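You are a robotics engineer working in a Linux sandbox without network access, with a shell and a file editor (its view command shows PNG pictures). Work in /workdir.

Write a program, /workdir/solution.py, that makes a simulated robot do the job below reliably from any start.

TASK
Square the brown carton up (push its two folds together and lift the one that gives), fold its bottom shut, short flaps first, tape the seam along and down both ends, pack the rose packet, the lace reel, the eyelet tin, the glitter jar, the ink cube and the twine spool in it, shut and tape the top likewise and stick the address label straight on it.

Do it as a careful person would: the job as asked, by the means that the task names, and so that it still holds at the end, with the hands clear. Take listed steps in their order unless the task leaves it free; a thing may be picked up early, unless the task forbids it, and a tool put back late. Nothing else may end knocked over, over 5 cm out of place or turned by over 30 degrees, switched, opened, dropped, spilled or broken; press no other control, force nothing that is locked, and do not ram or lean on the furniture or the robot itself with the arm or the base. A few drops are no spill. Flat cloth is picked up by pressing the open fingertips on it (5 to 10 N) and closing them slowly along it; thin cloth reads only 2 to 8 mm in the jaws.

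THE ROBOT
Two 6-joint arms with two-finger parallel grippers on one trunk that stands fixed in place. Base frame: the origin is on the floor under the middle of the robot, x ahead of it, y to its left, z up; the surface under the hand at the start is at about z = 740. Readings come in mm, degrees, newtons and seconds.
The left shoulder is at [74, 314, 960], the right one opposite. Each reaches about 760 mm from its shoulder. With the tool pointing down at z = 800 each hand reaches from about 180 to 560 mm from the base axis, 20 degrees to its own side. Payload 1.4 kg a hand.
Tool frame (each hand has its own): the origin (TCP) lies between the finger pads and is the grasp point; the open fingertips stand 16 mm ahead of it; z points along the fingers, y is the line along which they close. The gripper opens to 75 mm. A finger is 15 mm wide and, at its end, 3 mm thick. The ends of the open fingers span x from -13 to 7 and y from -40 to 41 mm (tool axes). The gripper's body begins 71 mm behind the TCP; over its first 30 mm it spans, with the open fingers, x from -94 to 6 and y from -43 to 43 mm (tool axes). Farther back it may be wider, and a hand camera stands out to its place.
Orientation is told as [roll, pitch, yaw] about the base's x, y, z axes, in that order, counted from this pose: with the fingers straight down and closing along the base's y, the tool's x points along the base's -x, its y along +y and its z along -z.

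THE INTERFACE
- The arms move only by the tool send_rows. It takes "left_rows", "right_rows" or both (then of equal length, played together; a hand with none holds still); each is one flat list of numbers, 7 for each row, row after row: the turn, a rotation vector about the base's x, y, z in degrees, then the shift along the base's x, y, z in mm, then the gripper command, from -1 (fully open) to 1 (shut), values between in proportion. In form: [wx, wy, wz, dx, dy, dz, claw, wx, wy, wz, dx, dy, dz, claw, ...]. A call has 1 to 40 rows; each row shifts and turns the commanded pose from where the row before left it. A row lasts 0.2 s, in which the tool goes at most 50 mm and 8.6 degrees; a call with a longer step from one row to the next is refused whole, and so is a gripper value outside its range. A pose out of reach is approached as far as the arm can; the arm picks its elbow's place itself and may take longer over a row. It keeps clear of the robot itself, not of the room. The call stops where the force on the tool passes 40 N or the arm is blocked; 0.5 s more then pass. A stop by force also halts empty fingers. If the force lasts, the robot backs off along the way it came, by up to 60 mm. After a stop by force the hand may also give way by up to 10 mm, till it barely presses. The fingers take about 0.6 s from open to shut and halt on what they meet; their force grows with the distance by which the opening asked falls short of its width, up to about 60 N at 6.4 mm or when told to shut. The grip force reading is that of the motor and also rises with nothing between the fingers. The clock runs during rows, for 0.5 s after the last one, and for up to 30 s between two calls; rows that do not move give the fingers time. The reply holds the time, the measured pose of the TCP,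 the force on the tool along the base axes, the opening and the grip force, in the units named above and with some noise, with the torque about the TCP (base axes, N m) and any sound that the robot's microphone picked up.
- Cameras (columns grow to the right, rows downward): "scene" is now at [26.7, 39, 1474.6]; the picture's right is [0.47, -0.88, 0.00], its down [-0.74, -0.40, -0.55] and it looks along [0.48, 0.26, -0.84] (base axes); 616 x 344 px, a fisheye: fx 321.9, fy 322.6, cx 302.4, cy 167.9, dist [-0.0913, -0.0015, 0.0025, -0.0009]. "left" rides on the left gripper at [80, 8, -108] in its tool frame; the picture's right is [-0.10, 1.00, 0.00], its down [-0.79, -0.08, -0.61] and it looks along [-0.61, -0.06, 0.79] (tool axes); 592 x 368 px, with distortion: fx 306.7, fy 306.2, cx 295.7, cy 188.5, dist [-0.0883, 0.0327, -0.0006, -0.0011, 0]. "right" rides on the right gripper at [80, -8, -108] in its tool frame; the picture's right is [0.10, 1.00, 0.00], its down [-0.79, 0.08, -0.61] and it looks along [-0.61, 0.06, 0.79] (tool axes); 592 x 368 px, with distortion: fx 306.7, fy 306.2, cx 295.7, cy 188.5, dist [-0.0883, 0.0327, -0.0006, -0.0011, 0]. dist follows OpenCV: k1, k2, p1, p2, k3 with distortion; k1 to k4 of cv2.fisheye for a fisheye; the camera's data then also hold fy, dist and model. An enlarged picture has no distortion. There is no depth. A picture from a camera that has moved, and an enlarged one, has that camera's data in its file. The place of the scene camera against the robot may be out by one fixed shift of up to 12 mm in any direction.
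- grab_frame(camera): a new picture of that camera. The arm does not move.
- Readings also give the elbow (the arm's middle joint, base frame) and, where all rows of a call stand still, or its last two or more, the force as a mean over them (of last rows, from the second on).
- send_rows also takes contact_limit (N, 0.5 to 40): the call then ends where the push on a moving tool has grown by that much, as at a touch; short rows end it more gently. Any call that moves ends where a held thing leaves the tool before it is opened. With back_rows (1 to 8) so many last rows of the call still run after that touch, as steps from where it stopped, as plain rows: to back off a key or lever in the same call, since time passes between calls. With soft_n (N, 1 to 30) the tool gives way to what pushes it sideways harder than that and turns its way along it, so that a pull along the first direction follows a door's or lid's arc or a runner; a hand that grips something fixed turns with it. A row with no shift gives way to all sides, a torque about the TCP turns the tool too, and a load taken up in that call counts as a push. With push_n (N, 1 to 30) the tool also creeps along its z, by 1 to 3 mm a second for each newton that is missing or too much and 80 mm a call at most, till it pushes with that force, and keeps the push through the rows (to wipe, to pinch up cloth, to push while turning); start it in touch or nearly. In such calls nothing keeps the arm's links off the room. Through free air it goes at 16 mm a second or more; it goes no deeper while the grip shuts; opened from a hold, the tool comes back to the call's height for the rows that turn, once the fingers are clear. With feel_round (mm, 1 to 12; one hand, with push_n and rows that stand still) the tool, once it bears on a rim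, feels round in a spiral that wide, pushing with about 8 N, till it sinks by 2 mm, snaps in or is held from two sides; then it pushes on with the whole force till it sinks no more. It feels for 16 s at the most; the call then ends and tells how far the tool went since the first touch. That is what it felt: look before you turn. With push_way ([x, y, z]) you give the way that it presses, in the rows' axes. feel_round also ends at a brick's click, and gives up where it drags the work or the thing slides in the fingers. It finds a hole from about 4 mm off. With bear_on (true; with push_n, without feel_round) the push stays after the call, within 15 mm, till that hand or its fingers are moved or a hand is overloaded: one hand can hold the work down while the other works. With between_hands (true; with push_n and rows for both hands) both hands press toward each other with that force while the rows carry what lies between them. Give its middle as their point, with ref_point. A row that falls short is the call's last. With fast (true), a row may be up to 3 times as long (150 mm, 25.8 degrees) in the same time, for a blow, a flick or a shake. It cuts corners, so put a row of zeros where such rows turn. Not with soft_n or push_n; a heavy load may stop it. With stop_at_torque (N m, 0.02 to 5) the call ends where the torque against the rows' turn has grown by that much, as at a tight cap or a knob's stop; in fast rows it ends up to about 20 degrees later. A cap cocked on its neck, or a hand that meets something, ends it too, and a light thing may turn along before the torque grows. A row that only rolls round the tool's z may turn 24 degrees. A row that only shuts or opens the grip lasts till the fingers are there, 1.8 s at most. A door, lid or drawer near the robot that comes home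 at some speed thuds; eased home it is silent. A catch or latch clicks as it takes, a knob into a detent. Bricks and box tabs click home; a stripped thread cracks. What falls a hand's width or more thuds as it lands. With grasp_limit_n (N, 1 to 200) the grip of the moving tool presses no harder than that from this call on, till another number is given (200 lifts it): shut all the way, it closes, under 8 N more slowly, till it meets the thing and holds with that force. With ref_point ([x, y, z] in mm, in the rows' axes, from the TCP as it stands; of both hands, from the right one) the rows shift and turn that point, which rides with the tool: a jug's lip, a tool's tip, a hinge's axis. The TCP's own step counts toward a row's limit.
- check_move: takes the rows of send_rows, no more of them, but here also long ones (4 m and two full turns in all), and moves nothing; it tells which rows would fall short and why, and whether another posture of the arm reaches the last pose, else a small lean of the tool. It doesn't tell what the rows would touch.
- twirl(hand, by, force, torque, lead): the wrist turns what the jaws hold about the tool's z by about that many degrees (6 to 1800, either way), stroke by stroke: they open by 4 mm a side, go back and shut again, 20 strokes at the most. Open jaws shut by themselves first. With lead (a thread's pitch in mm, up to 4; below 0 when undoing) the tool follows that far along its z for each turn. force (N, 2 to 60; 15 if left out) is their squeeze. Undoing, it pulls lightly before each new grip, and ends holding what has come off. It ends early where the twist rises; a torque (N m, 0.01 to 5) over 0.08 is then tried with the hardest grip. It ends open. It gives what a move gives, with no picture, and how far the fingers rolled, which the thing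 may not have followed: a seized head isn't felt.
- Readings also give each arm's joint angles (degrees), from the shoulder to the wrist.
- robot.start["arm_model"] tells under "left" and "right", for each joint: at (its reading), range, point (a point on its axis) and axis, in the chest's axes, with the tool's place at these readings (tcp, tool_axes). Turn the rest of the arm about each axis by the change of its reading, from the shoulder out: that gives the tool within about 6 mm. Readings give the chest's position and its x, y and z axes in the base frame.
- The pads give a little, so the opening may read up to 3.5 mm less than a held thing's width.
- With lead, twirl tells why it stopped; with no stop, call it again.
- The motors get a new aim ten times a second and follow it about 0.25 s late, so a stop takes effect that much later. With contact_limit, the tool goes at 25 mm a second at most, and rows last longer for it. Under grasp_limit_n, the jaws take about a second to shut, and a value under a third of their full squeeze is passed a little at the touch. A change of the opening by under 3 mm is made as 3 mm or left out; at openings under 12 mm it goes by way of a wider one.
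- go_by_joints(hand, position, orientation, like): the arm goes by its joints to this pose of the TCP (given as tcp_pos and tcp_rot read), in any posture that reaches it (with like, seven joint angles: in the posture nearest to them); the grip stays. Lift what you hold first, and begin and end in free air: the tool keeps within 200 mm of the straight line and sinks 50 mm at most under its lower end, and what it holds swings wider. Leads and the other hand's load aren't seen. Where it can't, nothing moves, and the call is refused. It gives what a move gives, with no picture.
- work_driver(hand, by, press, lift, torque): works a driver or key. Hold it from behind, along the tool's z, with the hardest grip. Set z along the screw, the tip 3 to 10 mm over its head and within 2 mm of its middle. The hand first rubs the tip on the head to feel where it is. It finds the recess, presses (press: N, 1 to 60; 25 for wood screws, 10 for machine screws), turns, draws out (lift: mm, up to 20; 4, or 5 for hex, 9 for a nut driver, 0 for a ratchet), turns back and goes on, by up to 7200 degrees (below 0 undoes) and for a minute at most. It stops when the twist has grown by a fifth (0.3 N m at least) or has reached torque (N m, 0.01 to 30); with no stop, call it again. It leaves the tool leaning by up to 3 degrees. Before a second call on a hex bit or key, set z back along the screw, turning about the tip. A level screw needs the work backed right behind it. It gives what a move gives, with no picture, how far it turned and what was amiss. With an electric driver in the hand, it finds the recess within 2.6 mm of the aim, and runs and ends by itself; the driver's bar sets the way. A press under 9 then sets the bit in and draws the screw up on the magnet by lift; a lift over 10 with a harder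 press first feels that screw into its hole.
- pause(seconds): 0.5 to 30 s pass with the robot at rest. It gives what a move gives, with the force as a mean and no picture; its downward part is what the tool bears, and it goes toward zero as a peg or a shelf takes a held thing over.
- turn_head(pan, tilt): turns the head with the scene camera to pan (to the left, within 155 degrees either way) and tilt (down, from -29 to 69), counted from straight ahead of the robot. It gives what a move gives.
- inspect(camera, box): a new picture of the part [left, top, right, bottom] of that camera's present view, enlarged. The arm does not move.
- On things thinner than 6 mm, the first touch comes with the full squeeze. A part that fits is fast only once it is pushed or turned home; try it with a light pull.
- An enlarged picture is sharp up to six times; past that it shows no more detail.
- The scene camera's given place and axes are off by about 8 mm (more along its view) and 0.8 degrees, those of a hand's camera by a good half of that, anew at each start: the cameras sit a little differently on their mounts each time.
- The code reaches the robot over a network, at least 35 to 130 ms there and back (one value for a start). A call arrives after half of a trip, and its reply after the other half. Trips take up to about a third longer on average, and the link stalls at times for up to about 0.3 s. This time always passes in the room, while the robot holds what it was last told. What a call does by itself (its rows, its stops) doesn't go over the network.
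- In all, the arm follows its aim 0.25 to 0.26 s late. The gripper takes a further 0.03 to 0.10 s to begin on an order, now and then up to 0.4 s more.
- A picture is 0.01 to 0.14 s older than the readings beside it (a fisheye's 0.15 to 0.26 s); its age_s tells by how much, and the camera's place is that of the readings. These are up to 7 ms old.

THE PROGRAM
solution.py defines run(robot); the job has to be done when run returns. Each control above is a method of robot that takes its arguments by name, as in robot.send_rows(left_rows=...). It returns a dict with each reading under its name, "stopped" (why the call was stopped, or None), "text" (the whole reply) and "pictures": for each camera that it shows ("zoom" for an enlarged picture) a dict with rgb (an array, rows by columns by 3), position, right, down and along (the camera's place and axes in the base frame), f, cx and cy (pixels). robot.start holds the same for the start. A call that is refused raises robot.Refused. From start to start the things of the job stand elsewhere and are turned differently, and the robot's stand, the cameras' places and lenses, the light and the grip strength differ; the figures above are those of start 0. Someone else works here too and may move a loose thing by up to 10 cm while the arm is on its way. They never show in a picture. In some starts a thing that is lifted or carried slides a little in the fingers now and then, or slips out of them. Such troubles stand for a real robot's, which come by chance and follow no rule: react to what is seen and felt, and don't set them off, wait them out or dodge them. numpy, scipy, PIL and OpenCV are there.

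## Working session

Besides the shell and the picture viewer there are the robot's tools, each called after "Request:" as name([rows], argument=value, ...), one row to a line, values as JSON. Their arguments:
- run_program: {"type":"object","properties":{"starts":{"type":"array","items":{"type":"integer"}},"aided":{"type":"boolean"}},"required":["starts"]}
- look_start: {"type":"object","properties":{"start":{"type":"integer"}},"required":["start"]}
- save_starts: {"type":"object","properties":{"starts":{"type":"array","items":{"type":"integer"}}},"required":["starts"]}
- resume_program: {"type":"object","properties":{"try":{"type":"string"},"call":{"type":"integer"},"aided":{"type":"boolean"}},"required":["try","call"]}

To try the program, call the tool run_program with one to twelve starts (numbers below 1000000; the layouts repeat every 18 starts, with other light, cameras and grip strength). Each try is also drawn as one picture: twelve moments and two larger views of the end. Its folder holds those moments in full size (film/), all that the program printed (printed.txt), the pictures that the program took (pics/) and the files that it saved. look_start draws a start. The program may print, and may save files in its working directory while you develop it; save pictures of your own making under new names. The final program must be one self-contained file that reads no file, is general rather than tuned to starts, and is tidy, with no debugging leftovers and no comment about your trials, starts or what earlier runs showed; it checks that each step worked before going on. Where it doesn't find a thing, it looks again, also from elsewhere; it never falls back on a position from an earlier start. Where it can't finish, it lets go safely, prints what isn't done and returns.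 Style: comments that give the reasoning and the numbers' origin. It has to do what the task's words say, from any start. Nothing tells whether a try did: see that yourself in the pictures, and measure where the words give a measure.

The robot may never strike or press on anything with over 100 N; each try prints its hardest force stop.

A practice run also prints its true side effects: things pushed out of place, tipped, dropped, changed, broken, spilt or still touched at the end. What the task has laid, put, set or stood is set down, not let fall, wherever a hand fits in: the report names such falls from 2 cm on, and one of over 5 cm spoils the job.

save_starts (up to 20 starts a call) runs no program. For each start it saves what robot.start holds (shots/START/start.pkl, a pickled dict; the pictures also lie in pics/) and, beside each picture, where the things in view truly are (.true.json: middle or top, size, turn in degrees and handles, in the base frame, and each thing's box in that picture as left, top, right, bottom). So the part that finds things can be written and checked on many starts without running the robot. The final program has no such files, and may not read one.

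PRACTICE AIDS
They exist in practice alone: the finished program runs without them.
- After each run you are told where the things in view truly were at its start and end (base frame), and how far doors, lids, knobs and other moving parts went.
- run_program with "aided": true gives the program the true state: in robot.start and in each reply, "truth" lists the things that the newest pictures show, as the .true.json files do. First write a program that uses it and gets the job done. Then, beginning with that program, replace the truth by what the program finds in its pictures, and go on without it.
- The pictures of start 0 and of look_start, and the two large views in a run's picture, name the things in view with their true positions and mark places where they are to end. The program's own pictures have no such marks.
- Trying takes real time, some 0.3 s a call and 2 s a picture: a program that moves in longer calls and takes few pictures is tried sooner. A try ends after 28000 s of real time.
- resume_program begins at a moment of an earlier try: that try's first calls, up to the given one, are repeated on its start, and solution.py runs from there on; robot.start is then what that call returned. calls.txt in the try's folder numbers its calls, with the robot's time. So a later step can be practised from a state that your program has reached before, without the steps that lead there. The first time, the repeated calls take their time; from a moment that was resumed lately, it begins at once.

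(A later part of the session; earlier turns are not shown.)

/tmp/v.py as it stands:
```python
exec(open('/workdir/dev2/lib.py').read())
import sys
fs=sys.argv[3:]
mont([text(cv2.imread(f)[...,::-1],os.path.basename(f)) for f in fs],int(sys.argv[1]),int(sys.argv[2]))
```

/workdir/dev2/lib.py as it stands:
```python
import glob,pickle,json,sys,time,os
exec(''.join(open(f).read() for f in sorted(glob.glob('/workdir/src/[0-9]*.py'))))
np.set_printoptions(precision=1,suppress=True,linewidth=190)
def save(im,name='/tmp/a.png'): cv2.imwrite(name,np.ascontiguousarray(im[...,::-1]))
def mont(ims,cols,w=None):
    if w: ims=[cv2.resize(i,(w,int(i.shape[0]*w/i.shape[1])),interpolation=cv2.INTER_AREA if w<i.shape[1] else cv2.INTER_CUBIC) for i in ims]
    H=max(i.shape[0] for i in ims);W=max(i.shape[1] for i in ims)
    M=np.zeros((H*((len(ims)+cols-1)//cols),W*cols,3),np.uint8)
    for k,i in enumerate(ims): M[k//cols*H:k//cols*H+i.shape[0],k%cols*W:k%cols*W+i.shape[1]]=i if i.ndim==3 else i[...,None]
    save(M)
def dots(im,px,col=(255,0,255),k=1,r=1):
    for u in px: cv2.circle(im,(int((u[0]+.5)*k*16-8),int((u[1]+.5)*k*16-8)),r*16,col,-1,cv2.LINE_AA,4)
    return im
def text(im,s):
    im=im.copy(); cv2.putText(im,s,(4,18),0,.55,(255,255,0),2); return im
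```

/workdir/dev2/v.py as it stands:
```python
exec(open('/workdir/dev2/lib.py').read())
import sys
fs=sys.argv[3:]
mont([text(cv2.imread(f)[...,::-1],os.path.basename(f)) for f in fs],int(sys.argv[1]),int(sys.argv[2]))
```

```bash
cd /workdir; cat src/13_pack.py; cat dev2/s1.py; cat dev2/stage.py; tail -22 runs/067_start0/calls.txt | cut -c1-250
```

```text
# ------------------------------------------------------------------- turning over, packing

FLOOR = TABLE + 2 * BOARD

# The short flaps will sweep both ends of the box, so everything goes into three rows across its
# middle.  For each place: u (to the right) and v (away from the robot) where a thing is set
# down, the height of what it stands on, and the least and most that the hand can lean there.
PLACES = {"lace reel": (-23, 18, 0, (-8, -4)), "eyelet tin": (31, 18, 0, (11, 20)), "rose packet": (0, -20, 0, (-4, 6)),
          "glitter jar": (27, 1, 0, (9, 19)), "twine spool": (-21, 1, 0, (-8, -3)), "ink cube": (3, 1, 38, (-4, 8))}


class Packing(Taping):
    """Turns the carton right way up and fills it."""

    def turn_over(self):
        """Held between two fingertips below and behind its middle, the lifted carton swings over."""
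        rig, place = self.rig, self.seam()
        inward = {arm: -arm.side * place.v for arm in rig.arms}
        spots = {arm: place(-25, 0, TABLE + 96) - (WIDTH / 2 + BOARD + 1) * way for arm, way in inward.items()}

        def aim(arm, u, z, twist, out=0, force=0):
            # The walls are slippery to the fingers' corners, but not to their backs.
            return Aim(spots[arm] + u * place.u + z * EZ - out * inward[arm],
                       turn(place.v, twist) @ leaning(inward[arm], 48, -place.u)).pushing(force * inward[arm])

        def both(*stages, **options):
            rig.follow({arm: [aim(arm, *stage) for stage in stages] for arm in rig.arms}, **options)

        for arm in rig.arms:
            rig.travel(arm, aim(arm, 0, 20, -22, 25), 0)
        both((0, 0, -22, 10))
        rig.settle(*rig.arms, within=1.5)
        both((0, 0, -22), (0, 0, -22, -2, 3), step=3, rest=1)
        for arm, way in inward.items():
            spots[arm] = spots[arm] + way * ((arm.pose.tip - spots[arm]) @ way)
        both((0, 0, -22, 0, 8), step=4, rest=1)
        both((0, 104, -22, 0, 8), step=4, rest=5)
        self.mark("hanging")
        # Friction stops it a third short of upright; the hands turn it on, and the table does the rest.
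        both((0, 104, 12, 0, 8), step=8, rest=2)
        self.mark("twisted")
        both((15, 80, 12, 0, 8), (50, 60, 12, 0, 8), (65, 40, 12, 0, 8), step=4)
        self.mark("low")
        both((65, 15, 12, 0, 8), (60, -5, 12, 0, 8), step=4, rest=1)
        self.mark("down")
        both((60, -5, 12), (60, -5, 12, 10), step=4)
        both((60, 30, 0, 35))
        self.note_carton(Carton(Place(place(35, 0, 0), self.carton.place.yaw), corner=180 - self.carton.corner, shut_below=True))

    def crosswise(self):
        """The carton's place with u to the right."""
        return Place(self.carton.place.centre, -90 + wrap(self.carton.place.yaw + 90, 180))

    def way_in(self, aim):
        """Aims from above the flaps down to near one in the box.  High up, the hand must lean to reach."""
        outward = unit(at_height(aim.tip - self.left.points[0], 0))
        middle = self.crosswise()(0, 0, 0)
        return [Aim(at_height(aim.tip + share * (middle - aim.tip), TABLE + z), turn(np.cross(outward, EZ), lean) @ aim.axes)
                for z, lean, share in ((235, 16, 0.5), (165, 5, 0.5), (115, 0, 0.3), (90, 0, 0))]

    def in_box(self, grasp):
        """The aim that sets a held thing on its place, tilted if the hand cannot lean as it did."""
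        box, thing = self.crosswise(), grasp.thing
        u, v, height, leans = PLACES[thing.name]
        lean = np.clip(grasp.pitch, *leans)
        tilt = lean - grasp.pitch
        foot = box(u, v, FLOOR + height + thing.size[0] / 2 * sin(abs(tilt)))
        own = Place(ZERO, box.yaw - grasp.yaw)
        upright, rotation = grasp.at(own, 0), turn(box.v, -tilt)
        return Aim(foot + rotation @ upright.tip, rotation @ upright.axes)

    def take_for_packing(self, thing):
        """Picks a thing up with a lean that suits its place in the box."""
        low, high = PLACES[thing.name][3]
        for _ in range(6):
            grasps = [g for g in self.grasps(self.left, thing, thing.place) if low - 16 <= g.pitch <= high + 16]
            if not grasps and not self.move_aside(thing, self.round_carton()):
                break
            grasp = min(grasps, key=lambda g: max(low - g.pitch, g.pitch - high, 0) // 6, default=None)
            if grasp and self.pick(grasp):
                return grasp
        raise Trouble(f"the left hand gets no hold on the {thing.name}")

    def round_carton(self):
        box = self.crosswise()
        return [Block(box(200, 0, TABLE), box.axes, (LENGTH / 2 + 255, 190, 50))]

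    def pack_thing(self, thing):
        rig, arm = self.rig, self.left
        grasp = self.take_for_packing(thing)
        self.see_carton(self.carton, park=False)
        aim = self.in_box(grasp)
        way = self.way_in(aim)
        rig.travel(arm, way[0])
        if not self.holds(grasp):
            raise Trouble(f"the {thing.name} slipped out of the fingers")
        rig.move(arm, *way[1:], step=15)
        rig.settle(arm, within=1.2)
        rig.move(arm, aim.shifted(10 * EZ), step=8)
        rig.move(arm, aim.shifted(-EZ), step=3)
        self.mark("set")
        rig.grip(arm, thing.size[1] + 6)
        arm.cargo = arm.cargo[:0]
        rig.move(arm, aim.shifted(30 * EZ), step=8)
        u, v = PLACES[thing.name][:2]
        if abs(v) > 5:
            self.push_to_wall(thing, u, v, aim.axes)
        rig.move(arm, *way[::-1], step=20)
        self.packed(thing)

    def push_to_wall(self, thing, u, v, axes):
        """The hand is too wide to set a thing down by a wall, so the shut fingers push it there."""
        rig, arm, box, side = self.rig, self.left, self.crosswise(), np.sign(v)
        # The fingers' backs slope; they meet its upper edge 8 mm from their middle.
        first, last = abs(v) - thing.size[1] / 2 - 8 - 5, WIDTH / 2 - thing.size[1] - 8
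        aims = [Aim(box(u, side * at, FLOOR + thing.height - 13) + 3 * axes[:, 0], axes) for at in (first, last)]
        rig.grip(arm, 0)
        rig.move(arm, aims[0].shifted(28 * EZ), aims[0], step=8)
        rig.move(arm, aims[1], step=4)
        rig.settle(arm, within=1.5)
        self.mark("pushed")
        rig.move(arm, aims[1].shifted(20 * EZ - 4 * side * box.v))

    def packed(self, thing):
        pass

    def pack(self):
        for name in PLACES:
            self.pack_thing(next(item for item in self.items if item.name == name))
def tape(j):
    g=taping_grip(); j.take_gun(g); j.tape_seam(g); j.lay_gun(g,j.gun_rest)
def show(j):
    j.rig.park(); c=j.carton; v=j.eyes.take(around=[c.place(a,b,z) for a in(-170,170) for b in(-130,130) for z in (TABLE,c.top)]); cv2.imwrite(f'z{j.rig.robot.n:03d}.png',v.rgb[...,::-1]); log([(k,t) for k,t in j.rig.robot.truth.items() if 'tape' in k])
def ready(j): j.lay_gun_ready(); log('rest',j.gun_rest.centre,j.gun_rest.yaw,'home',j.gun_home.centre,j.gun_home.yaw)
def run(robot):
    play(robot,[('cal',lambda j:j.calibrate()),('survey',lambda j:j.survey()),('room',lambda j:j.make_room()),('open',loud(lambda j:j.open_tube())),('bend',loud(lambda j:j.over_bend())),
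     ('seeL',lambda j:j.see_carton(j.carton,['corner'])),('stand',lambda j:j.stand_up()),('seeS',lambda j:j.see_carton(j.carton,['corner'])),('shorts',lambda j:j.fold_shorts()),
     ('seeT',lambda j:j.see_carton(j.carton,['short'])),('turn',lambda j:j.quarter_turn(1,j.work,16)),('seeU',lambda j:j.see_carton(j.carton)),('ready',ready),('longs',lambda j:j.fold_longs()),
     ('tape',tape),('show',show),('seeV',lambda j:j.see_carton(j.carton)),('flip',lambda j:j.turn_over()),('seeW',lambda j:j.see_carton(j.carton,['corner'])),
     ('back',lambda j:j.quarter_turn(-1,j.work-50*EX,16)),('seeX',lambda j:j.see_carton(j.carton)),('pack',lambda j:j.pack())])
ABBR=lambda n:''.join(w[0] for w in n.split()[2:])
_follow=Rig.follow
def follow(s,paths,**k):
    try: return _follow(s,paths,**k)
    finally:
        if VERBOSE[0]: log('    f',s.robot.n,*[f'{a.name[0]} {a.aim.tip} F{a.aim.force} lag{a.lag} read{vec(*s.reply[a.name+"_wrist_force"]).round()} w{a.width}' for a in paths],*s.sounds[follow.n:]); follow.n=len(s.sounds)
follow.n=0; Rig.follow=follow; VERBOSE=[False]
def loud(f):
    def g(j):
        VERBOSE[0]=True
        try: f(j)
        finally: VERBOSE[0]=False
    return g
class Dev(TOP):
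    pics=0
    def mark(s,word):
        spy=s.rig.robot
        if not spy.truth: log('  @',word,spy.n); return
        r=spy.grab_frame(camera='scene'); cv2.imwrite(f'm{spy.n:03d}_{word}.png',r['pictures']['scene']['rgb'][...,::-1]); c=spy.now.get('brown carton')
        log('  @',word,spy.n,'t%.0f'%spy.clock,*((c['centre'],c['yaw'],c['tilt']) if c else ()),*['%s=%g'%(ABBR(k),t['now']) for k,t in spy.now.items() if k.startswith('brown carton') and 'now' in t and abs(t['now'])>2 and k[13:]!='back wall'],
            *[f'| {a.name[0]} {a.lag} F{vec(*s.rig.reply[a.name+"_wrist_force"]).round()} w{a.width}' for a in s.rig.arms if np.abs(a.joints-PARKED).max()>6])
    def see_flat_carton(s):
        p=super().see_flat_carton(); log('  flat',p.centre[:2],round(p.yaw,1),s.rig.robot.now.get('brown carton',{}).get('centre')); return p
    def see_carton(s,expected,*a,**k):
        try: c=super().see_carton(expected,*a,**k)
        finally:
            if hasattr(s.eyes,'seen'):
                v,px,good=s.eyes.seen; im=v.rgb.copy()
                for p,g in zip(px,good): cv2.circle(im,(int(p[0]+.5),int(p[1]+.5)),1,(0,255,255) if g else (255,0,0),-1)
                cv2.imwrite(f'c{s.rig.robot.n:03d}.png',im[...,::-1]); pickle.dump(freeze(dict(view=v,expected=expected,a=a,hues=s.eyes.table_hues,q=[x.reading for x in s.rig.arms])),open(f'c{s.rig.robot.n:03d}.pkl','wb')); del s.eyes.seen
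        log('  see',s.rig.robot.n,c.place.centre[:2],'%.1f corner %.1f'%(c.place.yaw,c.corner),vec(*c.short),vec(*c.long),'score %.2f'%s.eyes.score,'off %.0f %.0f'%expected.place.off(c.place)); s.mark('seen'); return c
    def pick(s,g):
        ok=super().pick(g); log('  pick',g.thing.name,g.arm.name,g.pitch,ok,g.arm.width,'score %.2f'%s.eyes.score,s.rig.robot.n); return ok
    def put(s,g,p): super().put(g,p); log('  put',p.centre[:2])
    def drag(s,arm,a,b,*k): log('  drag',a.centre[:2],round(a.yaw,1),b.centre[:2],round(b.yaw,1),k); loud(lambda j:TOP.drag(s,arm,a,b,*k))(s)
def checkpoint(job,name):
    drop=lambda d,*k:{a:b for a,b in d.items() if a not in k}
    e=drop(vars(job.eyes),'seen'); e['latest']={}
    S=dict(job=drop(vars(job),'views','view'),rig=drop(vars(job.rig),'reply'),eyes=e,arms=[vars(a) for a in job.rig.arms],n=job.rig.robot.n,name=name,truth=job.rig.robot.truth)
    pickle.dump(freeze(S),open(f'k_{name}.pkl','wb')); log('==',name,'call',S['n'],'t%.0f'%job.rig.robot.clock)
def play(robot,stages):
    spy=Spy(robot); job=Dev(spy); t0=time.time(); first=0
    if STATE:
        import zlib; D=restore(job,pickle.loads(zlib.decompress(base64.b64decode(STATE)))); spy.n=D['n']; first=[k for k,_ in stages].index(D['name'])+1 if D['name'] in dict(stages) else 0
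    try:
        for name,f in stages[first:]:
            f(job); checkpoint(job,name)
            if name==LAST: break
    except Exception: log('\n'.join([l[:200] for l in traceback.format_exc().splitlines() if l.startswith('  File') or not l.startswith(' ')][-6:])); job.mark('fail'); checkpoint(job,'fail')
    log('real %.0f'%(time.time()-t0))
def _look(s,word):
    v=s.eyes.take(s.right); n=s.rig.robot.n; cv2.imwrite(f'h{n:03d}_{word}.png',v.rgb[...,::-1]); t=s.rig.robot.now.get('red tape gun')
    pickle.dump(freeze(dict(view=v,pose=s.right.pose,gun=t,hues=s.eyes.table_hues)),open(f'h{n:03d}.pkl','wb'))
    log('  look',word,n,'lag',s.right.lag,'w',s.right.width,*((t['centre'],t['handles'],t['yaw'],t['tilt']) if t else ()))
def _rolled(s,grip,u,z,e,F,drift):
    O,G=grip.gun_in(s.right.pose); p=s.seam(); d=(O+G@ROLLER-p(0,0,s.carton.top))@p.axes; r=s.rig
    log('   %3d %6.1f %5.1f %2d %-8s-> u %6.1f v %4.1f z %5.1f e %4.1f'%(r.robot.n,u,z,e,F,*d,np.degrees(np.arcsin(-G[2,0]))),drift,'L',s.left.lag.round(),*[l.split('heard')[1] for l in r.sounds[_rolled.n:]]); _rolled.n=len(r.sounds)
_rolled.n=0; Dev.look=_look; Dev.rolled=_rolled
def _packed(s,thing):
    v=s.eyes.take(s.left); n=s.rig.robot.n; cv2.imwrite(f'p{n:03d}.png',v.rgb[...,::-1]); box=s.crosswise(); T=s.rig.robot.now
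    pickle.dump(freeze(dict(view=v,box=box,truth=T,hues=s.eyes.table_hues)),open(f'p{n:03d}.pkl','wb'))
    c=T.get('brown carton inside'); 
    if c: o=Place(vec(*(c.get('centre') or c.get('top'))),-90+wrap(c['yaw']+90,180)); log('  packed',thing.name,n,*[f"| {i.name} {(vec(*T[i.name]['centre'])-o(0,0,FLOOR+i.height/2))@o.axes} {T[i.name]['tilt']}" for i in s.items if i.name in T and norm((T[i.name]['centre']-o.centre)[:2])<130])
Dev.packed=_packed
348 712.6 s send_rows
349 714.2 s send_rows
350 716.2 s send_rows
351 718.2 s send_rows
352 723.9 s send_rows
353 724.0 s inspect
354 724.5 s grab_frame
355 728.9 s send_rows
356 729.2 s grab_frame
357 730.7 s send_rows
358 731.5 s send_rows
359 732.3 s send_rows
360 734.8 s send_rows
361 738.0 s send_rows
362 740.1 s send_rows
363 740.2 s inspect
364 740.6 s grab_frame
365 743.5 s send_rows
366 746.9 s send_rows
367 747.7 s send_rows
368 750.4 s send_rows
369 750.5 s grab_frame
```

```bash
cd /workdir; python3 dev2/v.py 3 500 runs/067_start0/m354_seen.png runs/067_start0/c363.png runs/067_start0/m369_fail.png runs/067_start0/film/09_741s.png runs/067_start0/film/10_750s.png runs/067_start0/film/11_751s.png
```

```text
(no output)
```

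View /tmp/a.png

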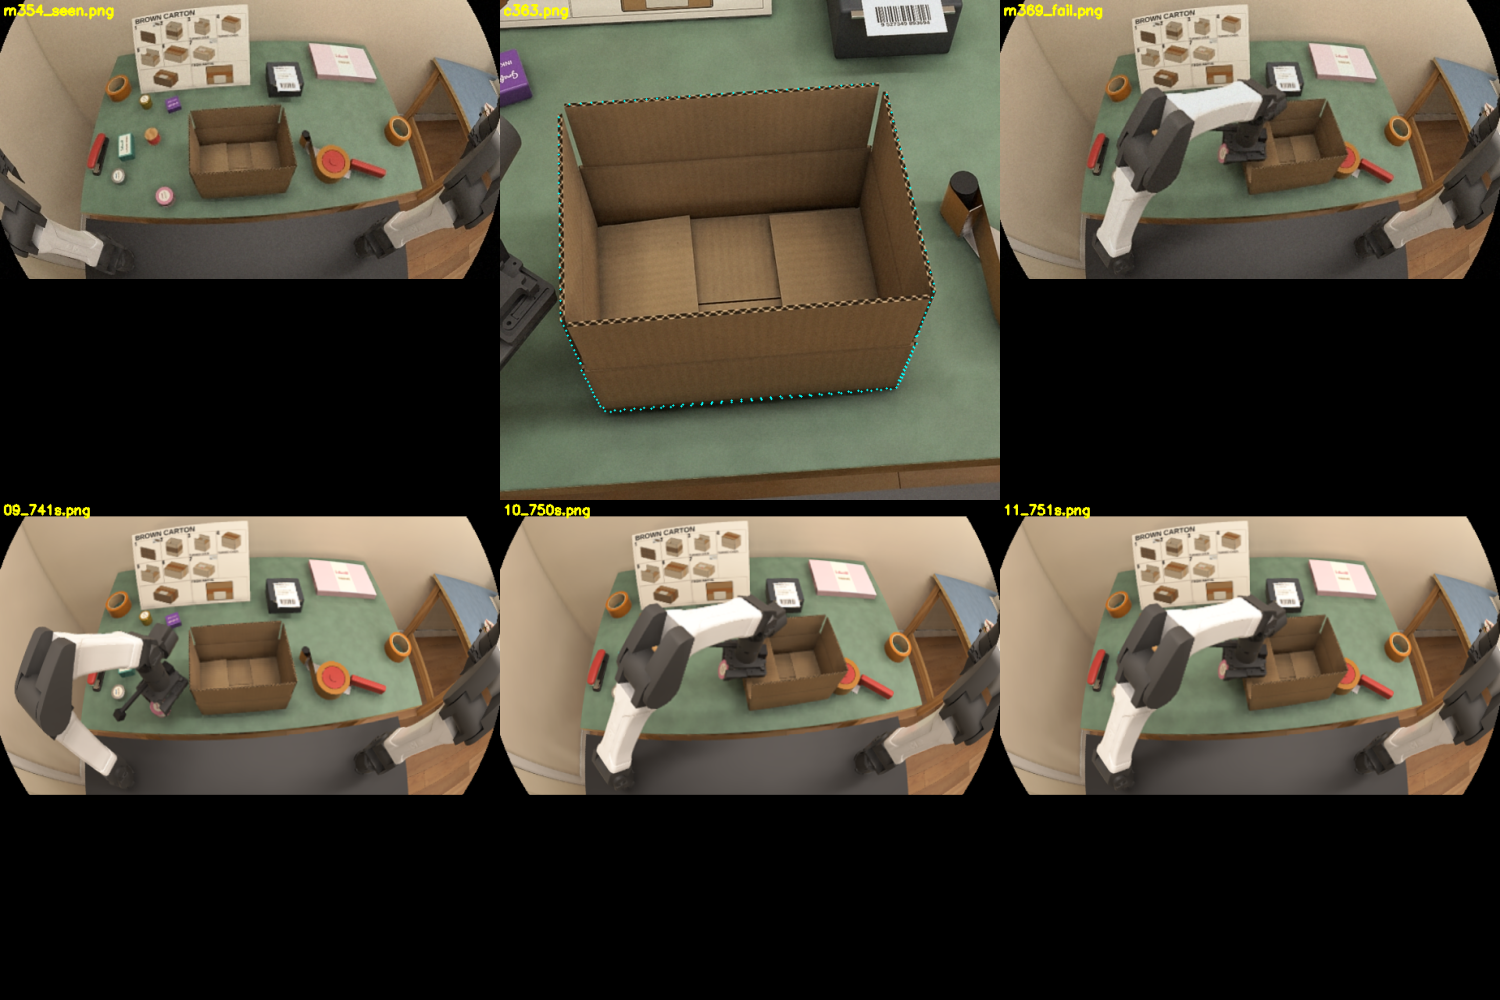

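```bash
cd /workdir; cat src/04_view.py src/05_carton.py src/06_eyes.py
```

```text
# ------------------------------------------------------------------------------- pictures

def sample(image, pixels):
    flat = np.clip(pixels.reshape(-1, 2), -9999, 9999).astype(np.float32)
    padded = np.resize(flat, (1 + len(flat) // 1000, 1000, 2))       # remap wants a small grid
    values = cv2.remap(image, padded, None, cv2.INTER_LINEAR, borderMode=cv2.BORDER_REPLICATE)
    return values.reshape(-1, *image.shape[2:])[:len(flat)].reshape(pixels.shape[:-1] + image.shape[2:])


def hue(rgb):
    """Logarithms of red to green and of green to blue, which shade leaves alone, and of green."""
    logs = np.log(rgb.astype(np.float32) + 4)
    return np.concatenate([logs[..., :2] - logs[..., 1:], logs[..., 1:2]], -1)


def fit(residuals, values, spreads, scale, start=None, rounds=3):
    """Robust Gauss-Newton.  Values are drawn to `start` (or zero) as their spreads allow."""
    start = np.zeros(len(values)) if start is None else start
    for _ in range(rounds):
        r = residuals(values)
        slopes = np.array([(residuals(values + 1e-3 * nudge) - r) / 1e-3
                           for nudge in np.diag(spreads)]).T
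        weights = 1 / (1 + (r / scale)**2)**2 / scale**2
        values = values - spreads * np.linalg.solve(
            slopes.T @ (slopes * weights[:, None]) + np.eye(len(values)),
            slopes.T @ (weights * r) + (values - start) / spreads)
    return values


class View:
    """A picture with its camera's lens and pose (axes: right, down, along)."""

    def __init__(self, picture):
        self.rgb = np.asarray(picture["rgb"])
        self.position = vec(*picture["position"])
        u, _, v = np.linalg.svd(np.c_[picture["right"], picture["down"], picture["along"]])
        self.axes = u @ v
        self.focal = vec(picture["f"], picture.get("fy", picture["f"]))
        self.middle = vec(picture["cx"], picture["cy"])
        self.fisheye = picture.get("model") == "fisheye"
        self.bends = np.array(picture.get("dist", [0] * 5), float)
        self.size = vec(*self.rgb.shape[1::-1])

    def moved(self, rotation, shift):
        """The same picture after the camera's pose has been put through a rigid motion."""
        view = copy.copy(self)
        view.position, view.axes = rotation @ self.position + shift, rotation @ self.axes
        return view

    def nudged(self, values):
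        """The same picture with the camera shifted, and turned where it stands."""
        view = copy.copy(self)
        view.position, view.axes = self.position + values[:3], spin(values[3:]) @ self.axes
        return view

    def pixels(self, points):
        local = (points - self.position) @ self.axes
        depth = np.maximum(local[..., 2], 0.4 * norm(local))   # keeps far-out points off the picture
        x, y, k = local[..., 0] / depth, local[..., 1] / depth, self.bends
        r2 = x * x + y * y
        if self.fisheye:
            t = np.arctan(np.sqrt(r2))
            gain = t * np.polyval([k[3], k[2], k[1], k[0], 1], t * t) / (np.sqrt(r2) + 1e-12)
            x, y = x * gain, y * gain
        else:
            gain = np.polyval([k[4], k[1], k[0], 1], r2)
            x, y = (x * gain + 2 * k[2] * x * y + k[3] * (r2 + 2 * x * x),
                    y * gain + 2 * k[3] * x * y + k[2] * (r2 + 2 * y * y))
        return np.stack([x, y], -1) * self.focal + self.middle

    def rays(self, pixels):
        points = ((np.asarray(pixels, float) - self.middle) / self.focal).reshape(-1, 1, 2)
        if self.fisheye:
            points = cv2.fisheye.undistortPoints(points, np.eye(3), self.bends)
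        elif self.bends.any():
            points = cv2.undistortPointsIter(points, np.eye(3), self.bends, None, None, (3, 20, 1e-7))
        return unit(np.c_[points.reshape(-1, 2), np.ones(len(points))] @ self.axes.T)

    def shows(self, points, border=5):
        pixels = self.pixels(points)
        ahead = unit(points - self.position) @ self.axes[:, 2] > 0.45
        return ahead & ((pixels > border) & (pixels < self.size - 1 - border)).all(-1)


# ----------------------------------------------------------------------------- the carton

# Measured in pictures: inner length and width, the board, the walls' heights and the flaps.
LENGTH, WIDTH, BOARD = 240.0, 170.0, 3.5
LONG_WALL, SHORT_WALL, FLAP = 101.0, 94.0, 86.5
FLAP_SLIT = 3.0                       # each flap ends this far short of the corners


class Carton:
    """The carton as twelve plates.

    Lying, its place is the middle of the wall that it lies on, with u from the left fold to
    the right one and the bottom flaps at -v.  Standing, its place is its middle, u along it.
    `corner` is the angle between the walls at the left fold, `short` and `long` are how far
    the upper flaps are folded in; the lower ones are open or shut.
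    """

    def __init__(self, place, lying=False, corner=90.0, shut_below=False, short=(0, 0), long=(0, 0)):
        self.place, self.lying, self.corner, self.shut_below = place, lying, corner, shut_below
        self.short, self.long = tuple(short), tuple(long)

    def but(self, **changes):
        other = copy.copy(self)
        vars(other).update(changes)
        return other

    def varied(self, values):
        """Changed in x, y, yaw, the corner, the two short flaps and the two long ones."""
        return self.but(place=self.place.moved(values), corner=self.corner + values[3],
                        short=tuple(self.short + values[4:6]), long=tuple(self.long + values[6:8]))

    @property
    def middle(self):
        """Height of the middle of the standing carton's walls."""
        return TABLE + LONG_WALL / 2 + (BOARD / 2 if self.shut_below else FLAP)

    @property
    def rim(self):
        """Height of the hinges of the upper long flaps."""
        return self.middle + LONG_WALL / 2

    @property
    def top(self):
        return self.rim + BOARD / 2

    def plates(self):
        u, v = self.place.u, self.place.v
        if self.lying:
            tube, side = -v, u * cos(self.corner) + EZ * sin(self.corner)
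            first = self.place(-LENGTH / 2, 0, TABLE + BOARD)
        else:
            tube, side = EZ, u * cos(self.corner) + v * sin(self.corner)
            first = self.place(0, 0, self.middle) - u * LENGTH / 2 - side * WIDTH / 2
        corners = first + np.cumsum([ZERO, u * LENGTH, side * WIDTH, -u * LENGTH], 0)
        plates = []
        for i, folded in enumerate((self.long[0], self.short[1], self.long[1], self.short[0])):
            edge = corners[(i + 1) % 4] - corners[i]
            along, height = unit(edge), (LONG_WALL, SHORT_WALL)[i % 2]
            outward = np.cross(along, tube)
            centre = corners[i] + edge / 2 + outward * BOARD / 2
            plates.append(Block(centre, np.c_[along, tube, outward], (norm(edge) / 2, height / 2, BOARD / 2)))
            for end, angle in ((1, folded), (-1, 90 * self.shut_below)):
                way = end * tube * cos(angle) - outward * sin(angle)
                plates.append(Block(centre + end * tube * height / 2 + way * FLAP / 2,
                                    np.c_[along, way, np.cross(along, way)],
                                    (norm(edge) / 2 - FLAP_SLIT, FLAP / 2, BOARD / 2)))
        return plates


def on_plates(plates, rows):
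    """Rows of plate number, point, tangent and normal, taken from the plates' frames to the base's."""
    numbers = rows[:, 0].astype(int)
    axes = np.array([plate.axes for plate in plates])[numbers]
    points, tangents, normals = np.einsum("nij,nkj->kni", axes, rows[:, 1:].reshape(-1, 3, 3))
    return points + np.array([plate.centre for plate in plates])[numbers], tangents, normals


# -------------------------------------------------------------------------------- cameras

HEAD = dict(pan=-4, tilt=60)          # the fisheye then takes in the whole table
CARTON_TINT = vec(0.39, 0.17)         # of the board, less that of the table in the same picture
TIP_CORNERS = vec((5.7, -39.6, 0), (5.7, 39.6, 0))     # of the open fingers, on the camera's side


def flat_outline(eye=vec(0, 0, 5000)):
    """Points (u, v, z) round the flat carton as seen from `eye`, and their outward normals."""
    fold = WIDTH - LENGTH / 2                           # where the two upper walls meet
    far, long, short = LENGTH / 2 + WIDTH, LONG_WALL / 2 + FLAP, SHORT_WALL / 2 + FLAP
    low, high = TABLE + 2 * BOARD, TABLE + 13.5         # the layers gape by 2 degrees
    left, right = -LENGTH / 2 + FLAP_SLIT, far - FLAP_SLIT
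    lines = [((-LENGTH / 2, -42, low), (-LENGTH / 2, 42, low), -EX), ((far, -45, high), (far, 45, high), EX)]
    for s in (-1, 1):
        lines += [((fold + 8, s * long, high), (right - 5, s * long, high), s * EY),
                  ((right, s * 58, high), (right, s * (long - 5), high), EX),
                  ((left, s * 55, low), (left, s * (short - 5), low), -EX),
                  ((left, s * short, low), (fold - 8, s * short, high), s * EY)]
    points, normals = [], []
    for a, b, normal in lines:
        for point in np.linspace(a, b, int(norm(vec(*a) - b) / 8))[1:]:
            # On the left half the long flap below sticks out, unless the short one hides it.
            below = vec(point[0], normal[1] * long, TABLE + BOARD)
            spread = [(p - eye) @ normal / (eye[2] - p[2]) for p in (point, below)]
            points.append(below if normal[1] and point[0] < fold and spread[1] > spread[0] else point)
            normals.append(normal)
    return np.array(points), np.array(normals)


def outline_misses(view, place, edges):
    """Pixels by which the model's outline misses the edges that were found."""
    outline, found, across = edges
    return ((view.pixels(place.centre + outline @ place.axes.T) - found) * across).sum(1)


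def across_edges(view, points, tangents, normals):
    """Where model edge points fall in a picture, and the outward direction there."""
    pixels = view.pixels(points)
    along = unit(view.pixels(points + tangents) - pixels + 1e-9)
    across = along[:, ::-1] * vec(-1, 1)
    outward = ((view.pixels(points + normals) - pixels) * across).sum(1)
    return pixels, across * np.where(outward < 0, -1, 1)[:, None]


def profiles(image, pixels, across, steps):
    """The image along short lines across edges, each the mean of three such lines."""
    lines = pixels[:, None] + steps[:, None] * across[:, None]
    along = (across[:, ::-1] * vec(-1, 1))[:, None]
    return sum(sample(image, lines + k * along) for k in (-1.5, 0, 1.5)) / 3


def steepest(slopes, steps, reach):
    """Offset and height of the highest peak of each row, favouring those near the middle."""
    best = np.clip(np.argmax(slopes * np.exp(-(steps / reach)**2 / 2), 1), 1, len(steps) - 2)
    a, b, c = (slopes[np.arange(len(best)), best + k] for k in (-1, 0, 1))
    part = np.clip((a - c) / (2 * np.minimum(a - 2 * b + c, -1e-6)), -1, 1)
    return steps[best] + part * (steps[1] - steps[0]), b


class Cameras:
    """Takes pictures and puts them in their true places; finds those places to begin with."""

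    def __init__(self, rig):
        self.rig = rig
        self.errors = {name: np.zeros(6) for name in ("scene", "left", "right")}   # shift, turn
        self.table_hues = {}
        self.latest = {}              # each camera's last whole picture, for aiming zooms

    def take(self, arm=None, around=None):
        """A picture from the scene camera or a hand's, enlarged round some points if given."""
        name, robot = arm.name if arm else "scene", self.rig.robot
        if around is None or arm or name not in self.latest:
            self.latest[name] = self.register(robot.grab_frame(camera=name)["pictures"][name], arm)
        whole = self.corrected(self.latest[name])
        if around is None:
            return whole
        pixels = whole.pixels(np.array(around))
        low = np.clip(pixels.min(0), 0, whole.size - 30)
        high = np.clip(pixels.max(0), low + 29, whole.size - 1)
        box = [int(side) for side in (*low, *high)]
        return self.corrected(self.register(robot.inspect(camera=name, box=box)["pictures"]["zoom"], arm))

    def register(self, picture, arm):
        view = View(picture)
        view.camera, view.arm = arm.name if arm else "scene", arm
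        view.as_read = view.position, view.axes
        if arm:
            view.reading, view.load = arm.reading, arm.load
            view.tool = arm.chain(arm.reading, as_read=True)[:2]
        return view

    def corrected(self, view):
        view, error = copy.copy(view), self.errors[view.camera]
        position, axes = view.as_read
        if view.arm is None:
            view.position, view.axes = position + error[:3], spin(error[3:]) @ axes
        else:
            arm, (read_tip, read_axes) = view.arm, view.tool
            tip, tool = arm.chain(view.reading + arm.error(view.load))[:2]
            view.position = tip + tool @ (read_axes.T @ (position - read_tip) + error[:3])
            view.axes = tool @ spin(error[3:]) @ read_axes.T @ axes
        return view

    def learn_table(self, views, points):
        """The table is the greenest thing that many of these points on it show."""
        hues = np.concatenate([hue(sample(view.rgb, view.pixels(points[view.shows(points)]))) for view in views])
        self.table_hues[views[0].camera] = np.median(hues[hues[:, 0] < np.percentile(hues[:, 0], 25) + 0.06], 0)

    def hues(self, view, rgb):
        """Hues in which the table is zero, so that a camera's colour cast and gain drop out."""
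        return hue(rgb) - self.table_hues[view.camera]

    def is_table(self, view, rgb):
        return norm(self.hues(view, rgb)[..., :2]) < 0.12

    def is_board(self, view, rgb):
        return norm(self.hues(view, rgb)[..., :2] - CARTON_TINT) < 0.2

    def plan_view(self, view, xs, ys, z=TABLE):
        """The picture laid out on a level plane: rows follow xs, columns ys."""
        points = grid(xs, ys, [z])[:, :, 0]
        return sample(view.rgb, view.pixels(points)) * view.shows(points, 1)[..., None]

    def find_flat_carton(self):
        """Slides and turns a rectangle over the board-coloured part of the table."""
        view = self.take()
        xs, ys = np.arange(0, 900, 4.0), np.arange(-800, 700, 4.0)
        if "scene" not in self.table_hues:
            spots = grid(np.arange(300, 620, 10), np.arange(-500, 360, 10), [TABLE])
            self.learn_table([view], spots.reshape(-1, 3))
        board = self.is_board(view, self.plan_view(view, xs, ys, TABLE + 8))
        cells = grid(np.arange(-280, 281, 4), np.arange(-280, 281, 4))
        half = vec(LENGTH + WIDTH, LONG_WALL + 2 * FLAP) / 2
        best = (0, None)
        for yaw in range(-178, 0, 2):                   # the bottom flaps face the robot
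            beyond = (np.abs(cells @ Place(ZERO, yaw).axes[:2, :2]) - half).max(-1)
            pattern = np.select([beyond < 0, beyond < 25], [1, -1]) / (beyond < 0).sum()
            scores = cv2.filter2D(board.astype(np.float32), -1, pattern.astype(np.float32),
                                  borderType=cv2.BORDER_CONSTANT)
            i, j = np.unravel_index(scores.argmax(), scores.shape)
            if scores[i, j] > best[0]:
                best = scores[i, j], Place(vec(xs[i], ys[j], 0) - heading(yaw) * WIDTH / 2, yaw)
        if best[0] < 0.6:
            raise Trouble("no flat carton is to be seen")
        return best[1]

    def flat_edges(self, view, place, reach):
        """Outline points of the flat carton, the pixels where they show, and the normals there."""
        outline, normals = flat_outline((view.position - place.centre) @ place.axes)
        points, normals = place.centre + outline @ place.axes.T, normals @ place.axes.T
        pixels, across = across_edges(view, points, np.cross(normals, EZ), normals)
        steps = np.arange(-reach - 2, reach + 2.1, 0.5)
        colours = profiles(view.rgb.astype(np.float32), pixels, across, steps)
        brown = colours[..., 0] - np.exp(self.table_hues[view.camera][0]) * colours[..., 1]
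        offsets, _ = steepest(-gaussian_filter1d(brown, 2, order=1), steps, reach)
        found = pixels + offsets[:, None] * across
        sides = profiles(view.rgb.astype(np.float32), found, across, vec(-4, 7))
        good = (view.shows(points, 10) & (np.abs(offsets) < reach)
                & self.is_board(view, sides[:, 0]) & self.is_table(view, sides[:, 1]))
        return outline[good], found[good], across[good]

    def viewpoints(self, arm, place, count):
        """Postures, as unlike as can be, in which a hand's camera sees much of the flat carton."""
        lens = self.register(self.rig.robot.start["pictures"][arm.name], None)
        start_tip, start_axes = read_pose(self.rig.robot.start, arm)
        start_tip = start_tip + TIP_AHEAD * start_axes[:, 2]
        outline, normals = flat_outline()
        outline = place.centre + outline @ place.axes.T
        random = np.random.default_rng(1)
        postures = random.uniform((-20, -20, 40, -10, 35, -105), (85, 70, 150, 80, 145, 105), (20000, 6))
        tips, axes = arm.chain(postures)[:2]
        near = (axes[:, 2, 2] < -0.4) & (tips[:, 2] < 1020) & (tips[:, 0] > 220) & (tips[:, 2] > 840)
        postures, tips, axes = postures[near], tips[near], axes[near]
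        usable = []
        for i in np.flatnonzero(self.rig.gap(arm, postures, FULL_OPEN) > 25):
            rotation = axes[i] @ start_axes.T
            view = lens.moved(rotation, tips[i] - rotation @ start_tip)
            seen = (view.shows(outline, 25) & (view.pixels(outline)[:, 1] < 175)    # above the fingers
                    & (norm(outline - view.position) < 520))
            if min((seen & (np.abs(normals[:, k]) > 0.5)).sum() for k in (0, 1)) >= 16:
                usable.append(postures[i])
        if len(usable) < count:
            raise Trouble(f"the {arm.name} hand's camera gets no view of the carton")
        usable, weights = np.array(usable), vec(1, 1, 1, 1, 1, 0.6)
        chosen, tour = [usable.mean(0)], [arm.joints]
        while len(chosen) <= count:
            apart = norm((usable[:, None] - chosen) * weights).min(1)
            chosen.append(usable[apart.argmax()])
        chosen = chosen[1:]
        while chosen:
            tour.append(chosen.pop(int(np.argmin(norm((chosen - tour[-1]) * weights)))))
        return tour[1:]

    def trace_flat(self, view, place):
        """The flat carton's edges in a view whose pose is still some degrees out; None if lost."""
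        outline, normals = flat_outline()
        points, normals = place.centre + outline @ place.axes.T, normals @ place.axes.T
        pixels, across = across_edges(view, points, np.cross(normals, EZ), normals)
        board = np.pad(self.is_board(view, view.rgb), 1).astype(np.float32)
        table = np.pad(self.is_table(view, view.rgb), 1).astype(np.float32)
        shifts = grid(np.arange(-90, 91, 3), np.arange(-90, 91, 3)).reshape(-1, 1, 2)
        scores = (sample(board, pixels - 9 * across + shifts) * sample(table, pixels + 9 * across + shifts)).sum(1)
        right, down = np.degrees(shifts[np.argmax(scores - norm(shifts[:, 0]) / 30), 0] / view.focal)
        view = view.nudged(np.r_[ZERO, view.axes @ vec(down, -right, 0)])
        values = np.zeros(6)
        for reach in (28, 20, 12, 6, 3, 3):
            edges = self.flat_edges(view.nudged(values), place, reach)
            if len(edges[0]) < 15:
                return None
            values = fit(lambda v: outline_misses(view.nudged(v), place, edges), values,
                         vec(25, 25, 25, 5, 5, 5), reach / 3, rounds=2)
        return edges if np.median(np.abs(outline_misses(view.nudged(values), place, edges))) < 0.5 else None

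    def fingertip_pixels(self, views):
        """The open fingers' topmost points; only the fingers are dark in most of a hand's views."""
        grey = np.percentile([view.rgb.mean(2) for view in views], 75, axis=0).astype(np.float32)
        found = []
        for expected in self.tip_pixels(views[0]):
            window = expected + grid(*[np.arange(-25, 25, 0.125)] * 2)[..., ::-1]
            patch = sample(grey, window)
            dark = patch < (np.percentile(patch, 5) + np.median(patch[:80])) / 2
            parts = cv2.connectedComponents(dark.astype(np.uint8))[1]
            finger = window[parts == np.bincount(parts[-1], dark[-1]).argmax()]
            top = finger[:, 1].min()
            found.append((finger[finger[:, 1] < top + 1, 0].mean(), top))
        return np.array(found)

    def tip_pixels(self, view):
        tip, tool = view.arm.chain(view.reading + view.arm.error(view.load))[:2]
        return self.corrected(view).pixels(tip + TIP_CORNERS @ tool.T)

    def calibrate(self, views, place):
        """Fits the flat carton's place and all errors of arms and cameras to its outline.

        The carton's known size and the table's height fix the scale and the level, and the
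        two shoulders fix the rest.  Spreads are the errors that the robot's description gives.
        """
        def apply(values):
            self.errors["scene"] = values[3:9]
            lean, chest = spin(vec(*values[9:11], 0)), vec(0, 0, 960)
            for arm, own in zip(self.rig.arms, values[12:].reshape(2, 3, 6)):
                arm.trunk = lean, chest - lean @ chest + values[11] * EZ
                arm.offsets, self.errors[arm.name], arm.sag = own[0], own[1], SAG + own[2]
            return place.moved(values)

        def misses(values):
            at = apply(values)
            return np.concatenate([outline_misses(self.corrected(view), at, edges) for view, edges in traced]
                                  + [(self.tip_pixels(view) - found).ravel() for view, found in tips] * 12)

        traced = [(view, self.trace_flat(self.corrected(view), place)) for view in views]
        traced = [(view, edges) for view, edges in traced if edges]
        for camera, least in (("scene", 1), ("left", 6), ("right", 6)):
            if sum(view.camera == camera for view, _ in traced) < least:
                raise Trouble(f"the {camera} camera does not make out the flat carton")
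        by_hand = [[view for view in views if view.arm is arm] for arm in self.rig.arms]
        tips = [(own[0], self.fingertip_pixels(own)) for own in by_hand]
        per_arm = [2] * 6 + [2] * 3 + [0.3] * 3 + [0.001, 0.02, 0.02, 0.06, 0.1, 0.001]
        spreads = vec(30, 30, 6, 9, 9, 9, 0.8, 0.8, 0.8, 0.5, 1, 4, *per_arm, *per_arm)
        values = np.zeros(len(spreads))
        for scale in (20, 5, 2, 1.5):
            values = fit(misses, values, spreads, scale, rounds=2)
        if np.median(np.abs(misses(values))) > 0.7:
            raise Trouble("the cameras' pictures of the flat carton do not agree")
        return apply(values)
```

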